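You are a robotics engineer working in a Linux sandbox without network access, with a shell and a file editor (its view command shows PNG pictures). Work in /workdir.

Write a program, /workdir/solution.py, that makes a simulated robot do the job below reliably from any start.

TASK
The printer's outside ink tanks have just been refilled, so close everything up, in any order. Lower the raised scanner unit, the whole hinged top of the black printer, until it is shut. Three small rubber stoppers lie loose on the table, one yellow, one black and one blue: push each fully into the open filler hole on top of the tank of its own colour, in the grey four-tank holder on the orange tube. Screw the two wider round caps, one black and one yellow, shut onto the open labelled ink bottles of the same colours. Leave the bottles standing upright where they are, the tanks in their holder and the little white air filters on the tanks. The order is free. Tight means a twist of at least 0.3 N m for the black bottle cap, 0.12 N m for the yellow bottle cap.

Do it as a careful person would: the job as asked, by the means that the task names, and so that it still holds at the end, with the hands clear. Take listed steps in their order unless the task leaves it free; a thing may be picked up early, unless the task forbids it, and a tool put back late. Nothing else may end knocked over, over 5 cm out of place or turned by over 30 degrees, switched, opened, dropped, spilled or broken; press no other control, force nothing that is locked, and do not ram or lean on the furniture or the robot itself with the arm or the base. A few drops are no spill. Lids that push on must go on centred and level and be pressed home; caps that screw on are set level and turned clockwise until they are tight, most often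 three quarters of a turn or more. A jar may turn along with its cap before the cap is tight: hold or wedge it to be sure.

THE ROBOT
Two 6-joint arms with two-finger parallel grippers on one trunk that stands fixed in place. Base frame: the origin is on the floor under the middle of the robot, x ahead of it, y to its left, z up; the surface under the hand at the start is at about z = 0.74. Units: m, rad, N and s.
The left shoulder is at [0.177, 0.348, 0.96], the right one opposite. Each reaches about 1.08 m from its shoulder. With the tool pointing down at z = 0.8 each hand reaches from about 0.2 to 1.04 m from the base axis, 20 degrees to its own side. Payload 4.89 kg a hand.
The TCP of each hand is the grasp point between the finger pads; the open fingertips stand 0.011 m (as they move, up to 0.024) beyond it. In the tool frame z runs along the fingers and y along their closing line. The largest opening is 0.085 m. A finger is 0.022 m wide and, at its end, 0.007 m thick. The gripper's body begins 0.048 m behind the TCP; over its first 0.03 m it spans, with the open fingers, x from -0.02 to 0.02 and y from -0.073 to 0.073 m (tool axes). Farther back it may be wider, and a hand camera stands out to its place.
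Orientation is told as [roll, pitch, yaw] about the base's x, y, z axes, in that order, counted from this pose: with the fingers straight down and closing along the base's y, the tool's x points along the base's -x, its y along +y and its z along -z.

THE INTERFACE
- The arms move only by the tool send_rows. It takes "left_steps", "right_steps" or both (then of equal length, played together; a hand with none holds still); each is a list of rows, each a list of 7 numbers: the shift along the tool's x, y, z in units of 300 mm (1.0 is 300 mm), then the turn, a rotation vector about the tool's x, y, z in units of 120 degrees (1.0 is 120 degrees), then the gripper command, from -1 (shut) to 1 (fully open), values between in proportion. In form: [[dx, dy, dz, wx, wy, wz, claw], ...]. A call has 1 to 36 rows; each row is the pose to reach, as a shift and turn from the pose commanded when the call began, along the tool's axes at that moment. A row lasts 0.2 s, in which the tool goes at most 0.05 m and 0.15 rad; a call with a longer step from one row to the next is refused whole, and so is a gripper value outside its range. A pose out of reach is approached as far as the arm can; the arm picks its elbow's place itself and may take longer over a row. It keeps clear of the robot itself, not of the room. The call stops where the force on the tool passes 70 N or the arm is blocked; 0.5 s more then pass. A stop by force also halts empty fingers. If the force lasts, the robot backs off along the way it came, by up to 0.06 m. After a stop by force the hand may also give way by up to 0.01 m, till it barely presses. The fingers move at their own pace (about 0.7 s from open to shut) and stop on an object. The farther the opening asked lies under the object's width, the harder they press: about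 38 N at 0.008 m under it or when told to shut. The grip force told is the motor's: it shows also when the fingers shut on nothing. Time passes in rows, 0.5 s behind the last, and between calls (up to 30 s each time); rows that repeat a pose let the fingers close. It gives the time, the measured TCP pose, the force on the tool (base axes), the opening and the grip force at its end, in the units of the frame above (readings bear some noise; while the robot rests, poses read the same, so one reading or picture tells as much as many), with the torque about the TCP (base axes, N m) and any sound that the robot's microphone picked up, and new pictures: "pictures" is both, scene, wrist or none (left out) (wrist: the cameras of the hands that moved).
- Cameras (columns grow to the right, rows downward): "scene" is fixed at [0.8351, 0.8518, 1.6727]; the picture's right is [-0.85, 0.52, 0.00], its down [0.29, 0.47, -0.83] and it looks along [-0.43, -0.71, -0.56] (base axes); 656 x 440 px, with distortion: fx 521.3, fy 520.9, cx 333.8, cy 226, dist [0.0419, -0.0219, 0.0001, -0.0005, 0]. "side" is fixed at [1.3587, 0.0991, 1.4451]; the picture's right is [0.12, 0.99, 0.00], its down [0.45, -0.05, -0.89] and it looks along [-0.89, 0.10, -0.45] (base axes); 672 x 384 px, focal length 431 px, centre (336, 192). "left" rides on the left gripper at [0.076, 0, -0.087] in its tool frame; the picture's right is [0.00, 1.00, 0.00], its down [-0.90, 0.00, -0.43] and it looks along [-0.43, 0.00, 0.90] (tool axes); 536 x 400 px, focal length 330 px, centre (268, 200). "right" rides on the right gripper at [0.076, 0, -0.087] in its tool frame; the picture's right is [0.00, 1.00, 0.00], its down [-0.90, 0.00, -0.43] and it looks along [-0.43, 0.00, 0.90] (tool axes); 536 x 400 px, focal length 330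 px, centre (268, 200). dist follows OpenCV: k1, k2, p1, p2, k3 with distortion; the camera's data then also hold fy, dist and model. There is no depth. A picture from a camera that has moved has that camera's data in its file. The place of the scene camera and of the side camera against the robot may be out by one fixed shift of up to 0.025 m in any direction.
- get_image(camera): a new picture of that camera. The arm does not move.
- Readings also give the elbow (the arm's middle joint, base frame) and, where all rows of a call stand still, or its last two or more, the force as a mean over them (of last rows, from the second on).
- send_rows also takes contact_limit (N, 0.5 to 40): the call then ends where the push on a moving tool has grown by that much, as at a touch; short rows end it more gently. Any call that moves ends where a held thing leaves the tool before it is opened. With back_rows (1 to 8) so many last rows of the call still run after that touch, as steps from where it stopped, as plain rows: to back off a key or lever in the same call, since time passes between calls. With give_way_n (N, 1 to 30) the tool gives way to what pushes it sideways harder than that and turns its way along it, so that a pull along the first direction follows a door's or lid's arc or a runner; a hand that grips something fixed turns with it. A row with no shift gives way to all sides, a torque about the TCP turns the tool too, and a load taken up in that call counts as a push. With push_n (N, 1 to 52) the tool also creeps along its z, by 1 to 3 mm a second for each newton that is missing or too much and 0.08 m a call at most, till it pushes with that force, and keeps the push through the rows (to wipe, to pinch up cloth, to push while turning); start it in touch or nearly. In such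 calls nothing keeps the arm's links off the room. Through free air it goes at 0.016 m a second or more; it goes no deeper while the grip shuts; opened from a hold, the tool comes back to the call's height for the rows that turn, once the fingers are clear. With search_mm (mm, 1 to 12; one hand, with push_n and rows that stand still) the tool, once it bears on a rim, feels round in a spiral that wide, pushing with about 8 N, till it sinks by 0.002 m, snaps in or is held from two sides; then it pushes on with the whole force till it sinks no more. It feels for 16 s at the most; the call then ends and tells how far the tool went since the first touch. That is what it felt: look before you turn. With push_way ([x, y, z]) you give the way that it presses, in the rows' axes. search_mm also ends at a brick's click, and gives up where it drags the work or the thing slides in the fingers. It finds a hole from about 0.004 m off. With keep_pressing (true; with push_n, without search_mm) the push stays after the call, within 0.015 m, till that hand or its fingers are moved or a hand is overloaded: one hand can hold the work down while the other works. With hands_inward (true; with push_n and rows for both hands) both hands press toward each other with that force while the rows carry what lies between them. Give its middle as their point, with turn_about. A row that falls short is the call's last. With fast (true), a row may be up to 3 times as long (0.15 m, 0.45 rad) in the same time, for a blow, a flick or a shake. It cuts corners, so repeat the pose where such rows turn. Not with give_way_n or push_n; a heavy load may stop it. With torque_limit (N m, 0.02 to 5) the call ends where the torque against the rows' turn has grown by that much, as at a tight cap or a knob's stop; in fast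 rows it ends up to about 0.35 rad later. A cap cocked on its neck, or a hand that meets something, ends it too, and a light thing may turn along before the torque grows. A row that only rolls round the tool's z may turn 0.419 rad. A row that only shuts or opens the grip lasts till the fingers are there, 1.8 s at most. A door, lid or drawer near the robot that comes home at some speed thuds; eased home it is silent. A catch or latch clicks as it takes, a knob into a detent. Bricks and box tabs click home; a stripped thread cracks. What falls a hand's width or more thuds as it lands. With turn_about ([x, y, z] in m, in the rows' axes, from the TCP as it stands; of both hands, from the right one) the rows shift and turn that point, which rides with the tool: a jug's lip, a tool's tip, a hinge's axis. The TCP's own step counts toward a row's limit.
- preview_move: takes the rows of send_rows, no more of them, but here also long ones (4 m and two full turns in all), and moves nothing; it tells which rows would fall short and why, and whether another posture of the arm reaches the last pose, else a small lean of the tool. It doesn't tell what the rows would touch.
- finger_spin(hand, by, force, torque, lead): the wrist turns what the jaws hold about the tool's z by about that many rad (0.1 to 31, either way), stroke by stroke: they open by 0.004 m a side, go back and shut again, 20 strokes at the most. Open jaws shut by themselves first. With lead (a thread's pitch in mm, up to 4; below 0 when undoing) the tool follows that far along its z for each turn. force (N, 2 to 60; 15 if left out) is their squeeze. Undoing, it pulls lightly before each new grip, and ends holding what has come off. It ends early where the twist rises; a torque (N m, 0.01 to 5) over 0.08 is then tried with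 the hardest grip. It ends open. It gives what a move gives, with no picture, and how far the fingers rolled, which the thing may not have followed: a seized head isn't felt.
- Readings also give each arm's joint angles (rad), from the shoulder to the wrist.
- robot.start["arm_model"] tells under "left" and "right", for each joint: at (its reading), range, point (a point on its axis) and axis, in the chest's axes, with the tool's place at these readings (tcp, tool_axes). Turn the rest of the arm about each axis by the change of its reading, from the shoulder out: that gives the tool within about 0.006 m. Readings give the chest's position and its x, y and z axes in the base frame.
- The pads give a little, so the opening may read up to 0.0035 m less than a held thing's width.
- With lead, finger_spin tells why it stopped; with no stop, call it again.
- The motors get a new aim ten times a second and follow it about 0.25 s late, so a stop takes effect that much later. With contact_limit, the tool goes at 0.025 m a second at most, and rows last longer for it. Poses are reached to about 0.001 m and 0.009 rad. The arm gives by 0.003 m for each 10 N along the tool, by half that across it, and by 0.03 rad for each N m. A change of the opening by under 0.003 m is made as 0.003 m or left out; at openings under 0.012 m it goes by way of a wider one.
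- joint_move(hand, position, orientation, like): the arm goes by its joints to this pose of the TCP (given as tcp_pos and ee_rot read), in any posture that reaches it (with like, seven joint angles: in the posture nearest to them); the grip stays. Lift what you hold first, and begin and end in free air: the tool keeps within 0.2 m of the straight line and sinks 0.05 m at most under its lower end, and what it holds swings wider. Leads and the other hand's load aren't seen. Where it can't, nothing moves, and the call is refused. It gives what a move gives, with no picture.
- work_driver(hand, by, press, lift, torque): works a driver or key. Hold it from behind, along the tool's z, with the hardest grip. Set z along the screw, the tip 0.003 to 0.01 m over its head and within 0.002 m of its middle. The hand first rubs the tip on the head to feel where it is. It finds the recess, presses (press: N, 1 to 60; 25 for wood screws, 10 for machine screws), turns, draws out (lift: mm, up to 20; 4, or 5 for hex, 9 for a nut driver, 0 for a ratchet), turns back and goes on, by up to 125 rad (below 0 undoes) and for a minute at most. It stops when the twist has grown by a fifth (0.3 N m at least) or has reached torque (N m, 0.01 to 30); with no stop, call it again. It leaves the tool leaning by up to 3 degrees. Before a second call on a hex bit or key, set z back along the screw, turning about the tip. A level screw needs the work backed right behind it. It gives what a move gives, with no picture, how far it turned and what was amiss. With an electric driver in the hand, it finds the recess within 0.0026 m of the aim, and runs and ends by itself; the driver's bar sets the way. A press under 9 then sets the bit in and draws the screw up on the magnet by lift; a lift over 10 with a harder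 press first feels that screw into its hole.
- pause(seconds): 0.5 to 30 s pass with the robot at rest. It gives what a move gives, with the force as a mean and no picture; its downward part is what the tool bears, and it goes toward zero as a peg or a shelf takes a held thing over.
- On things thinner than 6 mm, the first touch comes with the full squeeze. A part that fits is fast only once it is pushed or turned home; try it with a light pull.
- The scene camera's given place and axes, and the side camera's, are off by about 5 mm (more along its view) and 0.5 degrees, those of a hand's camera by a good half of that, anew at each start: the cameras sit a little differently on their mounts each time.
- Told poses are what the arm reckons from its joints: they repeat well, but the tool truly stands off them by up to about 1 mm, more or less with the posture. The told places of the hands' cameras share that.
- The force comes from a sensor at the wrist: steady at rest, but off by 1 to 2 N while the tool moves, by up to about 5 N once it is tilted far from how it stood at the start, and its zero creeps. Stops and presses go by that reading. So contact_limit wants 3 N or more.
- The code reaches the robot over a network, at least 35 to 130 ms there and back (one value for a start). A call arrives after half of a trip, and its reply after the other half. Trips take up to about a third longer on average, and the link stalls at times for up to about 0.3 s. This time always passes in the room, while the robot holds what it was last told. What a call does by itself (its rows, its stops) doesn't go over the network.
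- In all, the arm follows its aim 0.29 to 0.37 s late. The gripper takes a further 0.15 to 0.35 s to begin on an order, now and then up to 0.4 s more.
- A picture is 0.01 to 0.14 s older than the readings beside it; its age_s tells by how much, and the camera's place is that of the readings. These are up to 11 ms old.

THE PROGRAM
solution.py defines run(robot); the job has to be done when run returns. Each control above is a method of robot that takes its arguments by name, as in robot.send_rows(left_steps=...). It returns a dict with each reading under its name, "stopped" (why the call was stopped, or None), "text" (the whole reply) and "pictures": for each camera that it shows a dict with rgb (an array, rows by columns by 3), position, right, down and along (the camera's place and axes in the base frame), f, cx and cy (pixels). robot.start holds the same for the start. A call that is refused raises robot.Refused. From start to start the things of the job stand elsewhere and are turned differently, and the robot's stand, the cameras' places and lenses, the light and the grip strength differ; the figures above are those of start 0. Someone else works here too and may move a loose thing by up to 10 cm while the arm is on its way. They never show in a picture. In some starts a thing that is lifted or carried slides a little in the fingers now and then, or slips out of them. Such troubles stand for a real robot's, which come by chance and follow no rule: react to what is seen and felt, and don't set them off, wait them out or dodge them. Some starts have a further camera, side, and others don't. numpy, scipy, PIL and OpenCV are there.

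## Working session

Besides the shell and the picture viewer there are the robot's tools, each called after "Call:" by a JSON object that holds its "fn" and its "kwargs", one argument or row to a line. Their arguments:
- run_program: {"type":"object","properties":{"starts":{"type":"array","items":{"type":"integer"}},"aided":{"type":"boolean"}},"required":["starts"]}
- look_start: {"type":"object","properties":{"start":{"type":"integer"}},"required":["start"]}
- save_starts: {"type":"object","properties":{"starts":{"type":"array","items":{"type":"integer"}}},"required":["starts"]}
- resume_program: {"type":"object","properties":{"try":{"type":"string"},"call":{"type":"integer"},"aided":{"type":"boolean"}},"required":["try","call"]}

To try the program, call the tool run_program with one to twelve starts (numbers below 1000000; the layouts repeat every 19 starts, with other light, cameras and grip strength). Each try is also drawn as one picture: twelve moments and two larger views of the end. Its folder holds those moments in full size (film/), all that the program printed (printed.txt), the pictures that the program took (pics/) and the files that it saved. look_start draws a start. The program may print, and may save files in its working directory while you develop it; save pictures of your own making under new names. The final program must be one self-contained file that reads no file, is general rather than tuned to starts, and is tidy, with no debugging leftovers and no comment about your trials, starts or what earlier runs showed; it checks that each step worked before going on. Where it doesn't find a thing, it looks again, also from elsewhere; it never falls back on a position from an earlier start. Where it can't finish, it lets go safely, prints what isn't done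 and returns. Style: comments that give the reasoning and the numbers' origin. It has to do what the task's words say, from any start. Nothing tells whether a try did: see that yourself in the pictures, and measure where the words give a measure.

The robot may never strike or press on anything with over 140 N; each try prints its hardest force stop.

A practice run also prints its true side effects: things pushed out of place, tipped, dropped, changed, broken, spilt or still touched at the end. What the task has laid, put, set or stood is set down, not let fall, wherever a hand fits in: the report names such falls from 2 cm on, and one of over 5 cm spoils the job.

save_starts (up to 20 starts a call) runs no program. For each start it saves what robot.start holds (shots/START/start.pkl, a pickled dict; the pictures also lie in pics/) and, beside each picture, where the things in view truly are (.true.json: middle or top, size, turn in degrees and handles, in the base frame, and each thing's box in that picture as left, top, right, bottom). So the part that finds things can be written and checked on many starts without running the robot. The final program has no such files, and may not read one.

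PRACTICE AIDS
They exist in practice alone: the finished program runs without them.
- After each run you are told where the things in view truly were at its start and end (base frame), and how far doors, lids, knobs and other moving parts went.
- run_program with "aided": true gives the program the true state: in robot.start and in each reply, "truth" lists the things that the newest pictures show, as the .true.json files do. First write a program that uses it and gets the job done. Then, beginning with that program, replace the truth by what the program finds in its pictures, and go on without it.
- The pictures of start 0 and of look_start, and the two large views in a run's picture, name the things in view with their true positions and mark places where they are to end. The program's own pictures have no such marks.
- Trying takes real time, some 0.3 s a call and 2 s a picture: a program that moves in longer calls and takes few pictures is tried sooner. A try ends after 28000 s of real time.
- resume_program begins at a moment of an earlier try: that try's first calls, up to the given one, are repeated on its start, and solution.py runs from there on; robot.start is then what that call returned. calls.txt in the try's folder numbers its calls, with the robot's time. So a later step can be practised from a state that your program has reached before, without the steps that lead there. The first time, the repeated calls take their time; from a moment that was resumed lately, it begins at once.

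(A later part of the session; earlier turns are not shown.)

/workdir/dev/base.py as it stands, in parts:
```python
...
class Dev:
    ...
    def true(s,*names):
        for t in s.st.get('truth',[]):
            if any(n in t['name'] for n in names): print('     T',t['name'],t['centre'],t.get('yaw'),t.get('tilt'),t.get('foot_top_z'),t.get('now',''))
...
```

```bash
cd /workdir && ls && ls dev runs && cat dev/base.py && cat dev/kin.py && cat dev/sheet.py && cat dev/e7.py
```

```text
dev
mont.py
pics
runs
shots
solution.py
start0
survey.py
v
dev:
base.py
e1.py
e2.py
e3.py
e4.py
e5.py
e6.py
e7.py
kin.py
rect.py
sheet.py

runs:
002_start0
003_start0
004_start0
005_start0
006_start0
007_start0
008_start0
009_start0
010_start1
010_start12
010_start13
010_start16
010_start17
010_start18
010_start4
010_start6
010_start8
010_start9
import numpy as np, cv2, pickle, os, sys, time
from scipy.spatial.transform import Rotation as Rot
np.set_printoptions(precision=4,suppress=True,linewidth=200)
R0 = np.diag([-1.0, 1.0, -1.0])
def rpy2R(rpy): return Rot.from_euler('xyz', rpy).as_matrix() @ R0
def R2rpy(R): return Rot.from_matrix(R @ R0.T).as_euler('xyz')
def Rz(a): return Rot.from_euler('z', a).as_matrix()
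def Ry(a): return Rot.from_euler('y', a).as_matrix()
def Rx(a): return Rot.from_euler('x', a).as_matrix()
def cl(w): return min(1,w/0.085*2-1)
class Dev:
    def __init__(s, robot):
        s.r=robot; s.st=dict(robot.start); s.claw={h:cl(s.st[h+'_opening']) for h in ('left','right')}
        s.cmd={h:s.pose(h) for h in ('left','right')}
    def pose(s,h): return np.array(s.st[h+'_tcp_pos']), rpy2R(s.st[h+'_ee_rot'])
    def upd(s,o):
        s.st.update(o); return o
    def sync(s,h): s.cmd[h]=s.pose(h)
    def show(s,h,tag='',q=False):
        o=s.st
        print(tag,h[0],'t',o['clock'],'p',o[h+'_tcp_pos'],'r',o[h+'_ee_rot'],'F',o[h+'_wrist_force'],'T',o[h+'_wrist_torque'],'op',o[h+'_opening'],o[h+'_finger_force'],o[h+'_joint angles'] if q else '',o['stopped'] or '')
    def say(s):
        keep=[l for l in s.st['text'].split('\n') if not l.startswith(('left_','right_','chest','clock'))]
        keep=[l for l in keep if l and 'joints allow' not in l and l!='taken']
        if keep: print('   >>',' | '.join(keep))
    def move(s,h,p=None,R=None,claw=None,step=0.045,astep=0.14,hold=0,**kw):
        while True:
            p0,Ra=s.cmd[h]
            p=p0 if p is None else np.array(p,float); R=Ra if R is None else R
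            if claw is not None: s.claw[h]=claw
            d=Ra.T@(p-p0); w=Rot.from_matrix(Ra.T@R).as_rotvec()
            n=max(1,int(np.ceil(max(np.linalg.norm(d)/step,np.linalg.norm(w)/astep))))
            m=min(n,36-hold)
            rows=[list(d*k/n/0.3)+list(w*k/n/np.radians(120))+[s.claw[h]] for k in range(1,m+1)]
            rows+= [rows[-1]]*hold
            rows=[[float(x) for x in r] for r in rows]
            o=s.upd(s.r.send_rows(**{h+'_steps':rows},**kw))
            s.cmd[h]=(p0+Ra@d*m/n, Ra@Rot.from_rotvec(w*m/n).as_matrix())
            if o['stopped'] or 'push_n' in kw or 'give_way_n' in kw or np.linalg.norm(s.pose(h)[0]-s.cmd[h][0])>0.012: s.sync(h)
            if m==n or o['stopped']: return o
    def fine(s,h,p,R,n=3):
        for i in range(n):
            pm,Rm=s.pose(h); e=np.array(p)-pm; E=R@Rm.T
            if np.linalg.norm(e)<0.0003 and Rot.from_matrix(E).magnitude()<0.004: break
            s.move(h,s.cmd[h][0]+e,E@s.cmd[h][1])
            s.show(h,'fine')
    def pic(s,cam,tag):
        o=s.r.get_image(camera=cam); s.upd(o)
        p=o['pictures'][cam]
        pickle.dump(dict(pic=p,st={k:v for k,v in s.st.items() if k!='pictures'}),open(f'x_{tag}.pkl','wb'))
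        return p
    def true(s,*names):
        for t in s.st.get('truth',[]):
            if any(n in t['name'] for n in names): print('     T',t['name'],t['centre'],t.get('yaw'),t.get('tilt'),t.get('foot_top_z'),t.get('now',''))
    def lookat(s,h,tgt,dist,yaw=0,pitch=0,roll=0):
        R=Rz(yaw)@Ry(pitch)@Rx(roll)@R0
        al=R@np.array([-0.43,0,0.903]); c=np.array(tgt)-dist*al
        p=c-R@np.array([0.076,0,-0.087])
        return s.move(h,p,R)
import numpy as np
from scipy.spatial.transform import Rotation as Rot
def rod(a,t):
    K=np.array([[0,-a[2],a[1]],[a[2],0,-a[0]],[-a[1],a[0],0]]); return np.eye(3)+np.sin(t)*K+(1-np.cos(t))*K@K
class Kin:
    def __init__(s,start,h):
        m=start['arm_model'][h]; s.m=m; s.c=np.array(start['chest position'])
        s.idx=[0,1,3,4,5,6]
        s.at=np.array(m['at'])[s.idx]; s.P=np.array(m['point'])[s.idx]+s.c; s.A=np.array(m['axis'])[s.idx]; s.A/=np.linalg.norm(s.A,axis=1)[:,None]
        s.rng=np.array(m['range'])[s.idx]; s.tcp=np.array(m['tcp'])+s.c; s.R=np.array(m['tool_axes']).T
    def fk(s,q):
        R=np.eye(3); t=np.zeros(3); P=[];A=[]
        for i in range(6):
            P.append(R@s.P[i]+t); A.append(R@s.A[i])
            r=rod(s.A[i],q[i]-s.at[i]); t=t+R@(s.P[i]-r@s.P[i]); R=R@r
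        return R@s.tcp+t,R@s.R,np.array(P),np.array(A)
    def ik(s,p,R,q):
        q=np.array(q,float)
        for it in range(60):
            p0,R0,P,A=s.fk(q)
            e=np.r_[p-p0,Rot.from_matrix(R@R0.T).as_rotvec()*0.3]
            if np.linalg.norm(e)<1e-4: return q
            J=np.vstack([np.cross(A,p0-P).T,A.T*0.3])
            dq=J.T@np.linalg.solve(J@J.T+1e-4*np.eye(6),e)
            q+=dq*min(1,0.4/np.abs(dq).max())
        return None
def holdR(az,beta):
    z=np.array([np.cos(az)*np.cos(beta),np.sin(az)*np.cos(beta),-np.sin(beta)])
    y=np.array([-np.sin(az),np.cos(az),0]); return np.c_[np.cross(y,z),y,z]
import pickle, numpy as np, cv2, sys
run=sys.argv[1]; tags=sys.argv[2].split(','); out=sys.argv[3]; sc=float(sys.argv[4]) if len(sys.argv)>4 else 1; n=int(sys.argv[5]) if len(sys.argv)>5 else 2
ims=[]
for t in tags:
    im=pickle.load(open(f'{run}/x_{t}.pkl','rb'))['pic']['rgb'][:,:,::-1].copy()
    im=cv2.resize(im,None,fx=sc,fy=sc,interpolation=cv2.INTER_CUBIC)
    cv2.putText(im,t,(5,20),0,0.7,(0,255,0),2); ims.append(im)
while len(ims)%n: ims.append(np.zeros_like(ims[0]))
cv2.imwrite(out,np.vstack([np.hstack(ims[i:i+n]) for i in range(0,len(ims),n)]))
def run(robot):
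    d=Dev(robot); T={t['name']:np.array(t['centre']) for t in robot.start['truth']}
    c=np.round((T['black ink tank'][:2]+0.0225-[0.03,0.02])/0.05)*0.05+[0.03,0.02]
    pickle.dump(dict(c=c,T=T,start={k:v for k,v in robot.start.items() if k!='pictures'}),open('meta.pkl','wb'))
    F=Ry(-0.6)@R0
    d.move('right',[0.33,-0.42,1.24],R0); d.pic('right','s0')
    d.move('left',[0.33,0.38,1.24],R0); d.pic('left','s1')
    d.move('left',[0.47,0.38,1.33],F); d.pic('left','f1')
    d.move('right',[0.47,-0.40,1.33],F); d.pic('right','f0')
    d.move('right',[0.47,-0.15,1.33],F); d.pic('right','f2')
    d.move('right',[0.33,-0.15,1.24],R0); d.pic('right','s2')
    d.move('right',[0.30,-0.50,1.24],R0)
    d.move('left',[0.47,0.12,1.33],F); d.pic('left','f3')
    d.move('left',[0.33,0.12,1.24],R0); d.pic('left','s3')
    h='left'
    d.move(h,[0.4,0.1,1.0],R0)
    for i,(z,a) in enumerate(((0.95,-2.3),(0.95,-0.785),(0.95,0.785),(0.95,1.9),(0.89,1.9),(0.89,0.785),(0.89,-0.785),(0.89,-2.3))):
        d.move(h,[*c,z],Rz(a)@R0,astep=0.14); d.pic(h,'t%d'%i)
    for n,o in (('sc',(-0.2,-0.02)),('sk',(-0.14,-0.08)),('sy',(-0.16,0.05)),('cy',(-0.22,0.18))):
        d.move(h,[*(c+o),0.93],R0); d.pic(h,n+'0')
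    d.move(h,[*(c+o),0.93],Rz(-2.0)@R0); d.pic(h,n+'1')
    b=T['yellow ink bottle'][:2]
    for i,(z,a) in enumerate(((0.93,-2.0),(0.89,-2.0),(0.89,0),(0.89,2.0),(0.93,2.0))):
        d.move(h,[*b,z],Rz(a)@R0); d.pic(h,'by%d'%i)
    d.move(h,[0.35,0.4,1.2],R0)
    h='right'
    d.move(h,[*(c+(-0.2,-0.2)),1.0],R0)
    for i,(z,a) in enumerate(((0.93,0),(0.93,2.0))):
        d.move(h,[*(c+(-0.2,-0.2)),z],Rz(a)@R0); d.pic(h,'ck%d'%i)
    b=T['black ink bottle'][:2]
    for i,(z,a) in enumerate(((0.93,2.0),(0.89,2.0),(0.89,0),(0.89,-2.0),(0.93,-2.0))):
        d.move(h,[*b,z],Rz(a)@R0); d.pic(h,'bk%d'%i)
        if d.st['stopped']: d.show(h)
```

View /workdir/start0/pics/000_scene.png

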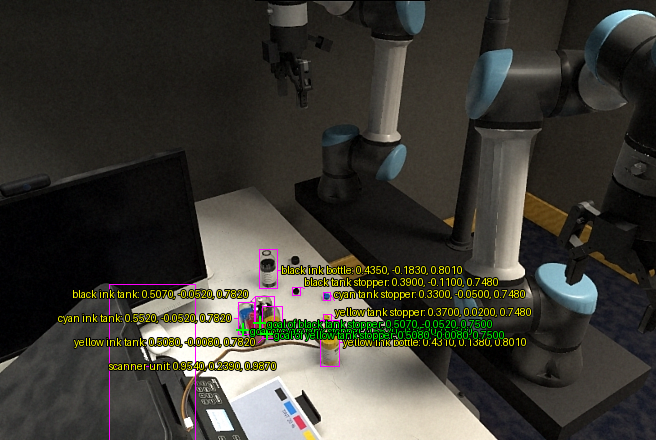

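```bash
cd /workdir && python dev/sheet.py runs/010_start13 s0,s2,s3,s1,f0,f2,f3,f1 v/a.png 0.9 4 && python dev/sheet.py runs/010_start13 t0,t1,t2,t3,t4,t5,t6,t7 v/b.png 0.9 4
```

```text
(no output)
```

View /workdir/v/a.png

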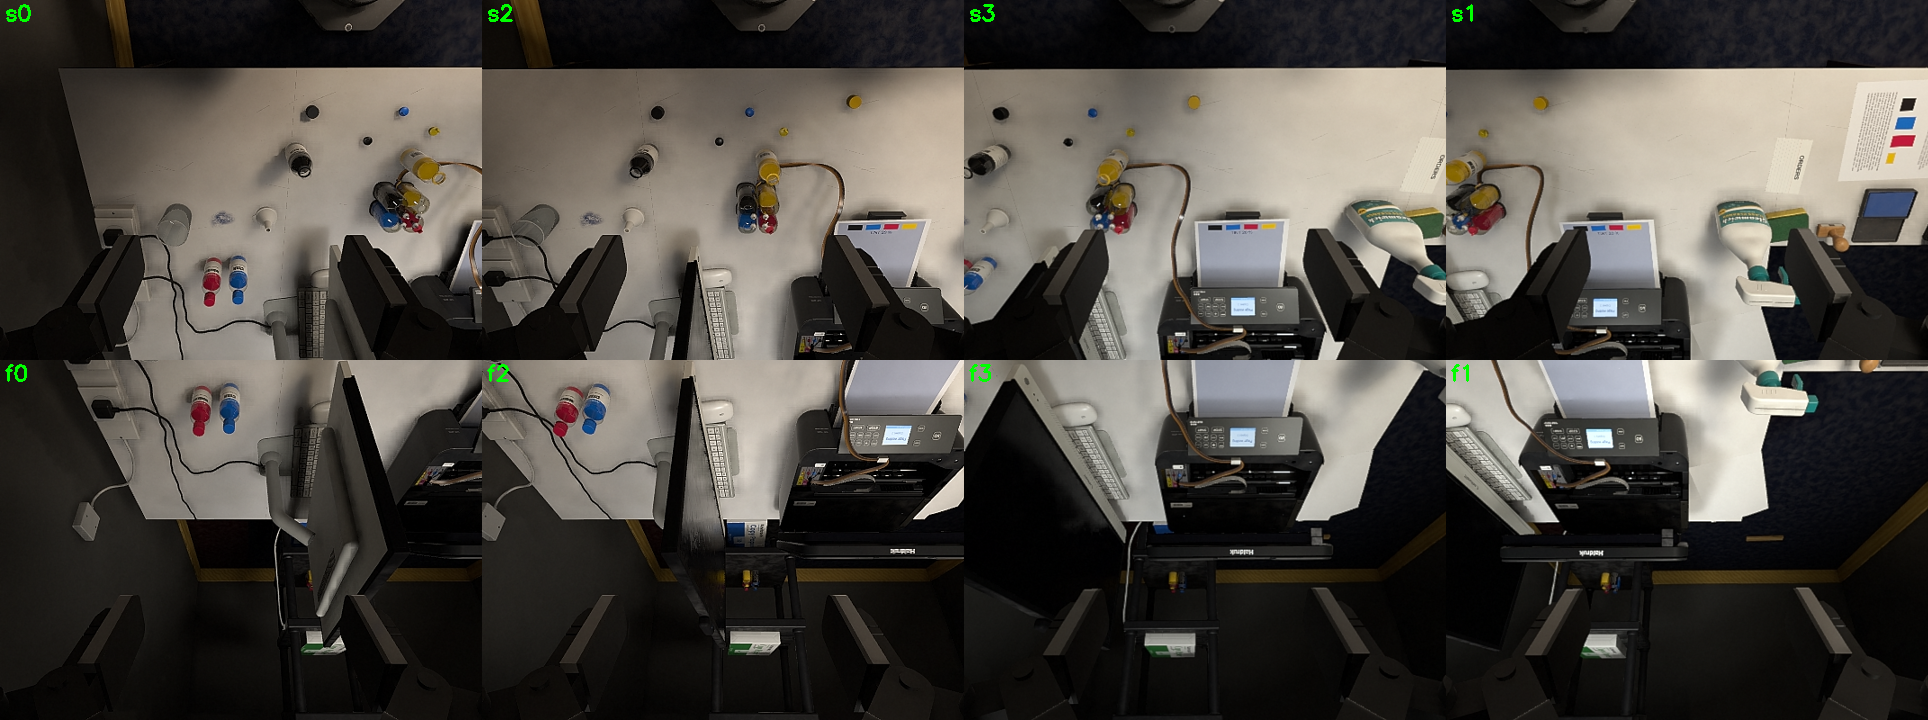

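View /workdir/v/b.png

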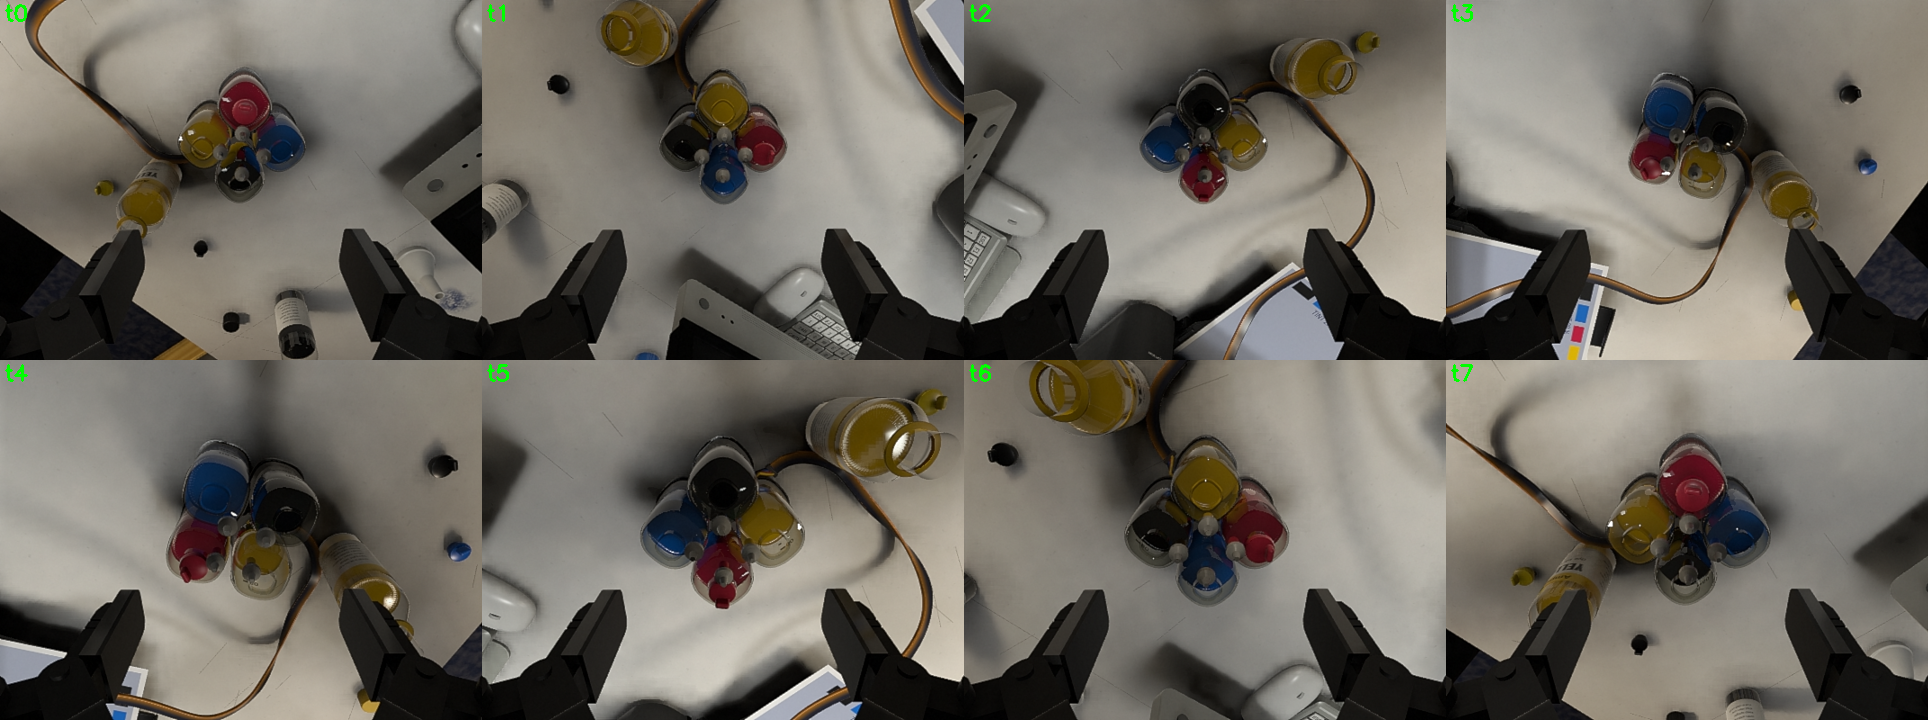

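```bash
cd /workdir && cat > dev/lay.py <<'E'
import pickle,json,glob,numpy as np
def layout(k):
    T={}
    for f in glob.glob(f'/workdir/shots/{k}/**/*.true.json',recursive=True):
        j=json.load(open(f)); j=j if isinstance(j,list) else j.get('things',j)
        for t in j: T[t['name']]=np.array(t['centre'])
    return T
if __name__=='__main__':
    np.set_printoptions(precision=3,suppress=True,linewidth=200)
    for k in range(19):
        T=layout(k); c=np.round((T['cyan tank stopper'][:2]+[0.2,0.02]),3)
        s=pickle.load(open(f'shots/{k}/start.pkl','rb'))
        print(k,c,'K',T['black ink bottle'][:2]-c,'Y',T['yellow ink bottle'][:2]-c,'L',s['left_tcp_pos'],'R',s['right_tcp_pos'],s['chest position'])
    print(list(T)); print(json.dumps(s['arm_model']))
    print([k for k in s])
E
python dev/lay.py
```

```text
0 [ 0.53 -0.03] K [-0.095 -0.153] Y [-0.099  0.168] L [0.3489, 0.6328, 1.2742] R [0.3712, -0.1135, 1.2833] [-0.0, 0.0001, 0.9599]
1 [ 0.53 -0.08] K [-0.173 -0.403] Y [-0.153  0.406] L [0.3794, 0.5957, 1.2459] R [0.4919, -0.2704, 1.2455] [-0.0001, 0.0, 0.9599]
2 [ 0.58 -0.08] K [-0.14  -0.371] Y [-0.154  0.111] L [0.3913, 0.5757, 1.2459] R [0.4833, -0.2848, 1.246] [-0.0, -0.0, 0.9601]
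3 [ 0.48 -0.03] K [-0.081 -0.32 ] Y [-0.121  0.382] L [0.3517, 0.1639, 1.3212] R [0.3647, -0.1331, 1.3303] [0.0, 0.0001, 0.96]
4 [ 0.48 -0.03] K [-0.03  -0.386] Y [-0.06   0.141] L [0.3683, 0.1222, 1.2953] R [0.3456, -0.1762, 1.333] [-0.0001, 0.0001, 0.96]
5 [0.58 0.02] K [-0.191 -0.325] Y [-0.215  0.273] L [0.3357, 0.1948, 1.3379] R [0.3701, -0.1164, 1.2844] [0.0001, -0.0, 0.9599]
6 [ 0.58 -0.08] K [-0.024 -0.297] Y [-0.247  0.033] L [0.4003, 0.5711, 1.2881] R [0.3833, -0.2779, 1.3003] [-0.0, 0.0002, 0.9598]
7 [0.63 0.02] K [-0.172 -0.37 ] Y [-0.115  0.211] L [0.3558, 0.1546, 1.3344] R [0.4507, -0.1491, 1.2457] [-0.0002, -0.0002, 0.9599]
8 [0.53 0.07] K [-0.144 -0.265] Y [-0.12  -0.014] L [0.3245, 0.2127, 1.3163] R [0.3781, -0.0884, 1.245] [0.0, 0.0, 0.96]
9 [ 0.58 -0.08] K [-0.151 -0.315] Y [-0.041  0.18 ] L [0.3734, 0.1062, 1.3032] R [0.3344, -0.1957, 1.3438] [-0.0002, 0.0001, 0.96]
10 [ 0.53 -0.03] K [-0.053 -0.238] Y [-0.166  0.274] L [0.4252, 0.2102, 1.2752] R [0.4476, -0.1579, 1.2464] [-0.0001, 0.0001, 0.9599]
11 [ 0.58 -0.03] K [-0.101 -0.228] Y [-0.151  0.387] L [0.4097, 0.2397, 1.269] R [0.4348, -0.1904, 1.2458] [0.0001, 0.0001, 0.9597]
12 [ 0.63 -0.08] K [-0.231 -0.328] Y [-0.074  0.416] L [0.3655, 0.6105, 1.2453] R [0.4837, -0.2849, 1.2461] [-0.0, -0.0, 0.96]
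13 [ 0.58 -0.08] K [-0.116 -0.227] Y [-0.102  0.017] L [0.3862, 0.5832, 1.2885] R [0.3298, -0.2042, 1.3019] [0.0, -0.0001, 0.96]
14 [ 0.58 -0.08] K [-0.135 -0.424] Y [-0.112  0.273] L [0.3736, 0.1047, 1.3109] R [0.4303, -0.1994, 1.2467] [-0.0001, 0.0001, 0.96]
15 [ 0.58 -0.08] K [-0.045 -0.26 ] Y [-0.071  0.153] L [0.4044, 0.5818, 1.2459] R [0.4953, -0.2627, 1.2459] [0.0, 0.0, 0.9598]
16 [ 0.63 -0.08] K [-0.112 -0.222] Y [-0.138  0.098] L [0.3585, 0.1488, 1.3076] R [0.4267, -0.2067, 1.2454] [-0.0001, 0.0002, 0.9601]
17 [0.53 0.02] K [-0.127 -0.284] Y [-0.232  0.125] L [0.3328, 0.1992, 1.3375] R [0.3779, -0.0878, 1.2451] [-0.0, 0.0, 0.9599]
18 [ 0.48 -0.08] K [-0.1   -0.173] Y [-0.173  0.305] L [0.3683, 0.6088, 1.2456] R [0.3611, -0.1426, 1.2998] [0.0002, 0.0, 0.96]
['scanner unit', 'cyan tank stopper', 'cyan ink tank', 'yellow tank stopper', 'yellow ink tank', 'black tank stopper', 'black ink tank', 'black ink bottle', 'yellow ink bottle', 'spray bottle trigger', 'spray bottle']
{"left": {"at": [-0.93026, -0.32603, 0.0, 1.57202, 1.24634, 1.57045, -0.92956], "range": [[-2.96706, 2.96706], [-1.65806, 1.95477], [0.0, 0.0], [0.03491, 2.86234], [-1.15192, 4.76475], [-2.96706, 2.96706], [-3.05433, 3.05433]], "point": [[0.06, 0.42, 0.0], [0.1706, 0.3375, 0.0], [0.1706, 0.3375, 0.0], [-0.0157, 0.3067, 0.4026], [0.2063, 0.6046, 0.5277], [0.3081, 0.5287, 0.5277], [0.3679, 0.6088, 0.4277]], "axis": [[0.0, 0.0, -1.0], [-0.8018, 0.5976, 0.0], [0.0, 0.0, 0.0], [-0.8018, 0.5976, 0.0], [0.8018, -0.5976, 0.0], [0.5976, 0.8018, 0.0003], [-0.0005, 0.0, 1.0]], "slides": [false, false, false, false, false, false, false], "tcp": [0.368, 0.6088, 0.2857], "tool_axes": [[-1.0, -0.0007, -0.0005], [-0.0007, 1.0, 0.0], [0.0005, 0.0, -1.0]]}, "right": {"at": [0.4112, -0.16493, 0.0, 1.30795, 1.14284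, 1.5708, 0.41172], "range": [[-2.96706, 2.96706], [-1.65806, 1.95477], [0.0, 0.0], [0.03491, 2.86234], [-1.15192, 4.76475], [-2.96706, 2.96706], [-3.05433, 3.05433]], "point": [[0.06, -0.42, 0.0], [0.0048, -0.2935, 0.0], [0.0048, -0.2935, 0.0], [-0.0067, -0.4415, 0.4192], [0.3202, -0.2989, 0.5819], [0.2694, -0.1825, 0.5819], [0.3611, -0.1425, 0.4819]], "axis": [[0.0, 0.0, 1.0], [-0.3997, 0.9166, 0.0], [0.0, 0.0, 0.0], [-0.3997, 0.9166, 0.0], [0.3997, -0.9166, 0.0], [-0.9166, -0.3997, 0.0001], [0.0, -0.0001, -1.0]], "slides": [false, false, false, false, false, false, false], "tcp": [0.3611, -0.1425, 0.3398], "tool_axes": [[-1.0, 0.0005, 0.0], [0.0005, 1.0, -0.0001], [0.0, -0.0001, -1.0]]}}
['stopped', 'text', 'clock', 'left_tcp_pos', 'left_ee_rot', 'left_wrist_force', 'left_wrist_torque', 'left_opening', 'left_finger_force', 'left_joint angles', 'left_elbow', 'right_tcp_pos', 'right_ee_rot', 'right_wrist_force', 'right_wrist_torque', 'right_opening', 'right_finger_force', 'right_joint angles', 'right_elbow', 'chest position', 'chest axes', 'pictures', 'arm_model']
```

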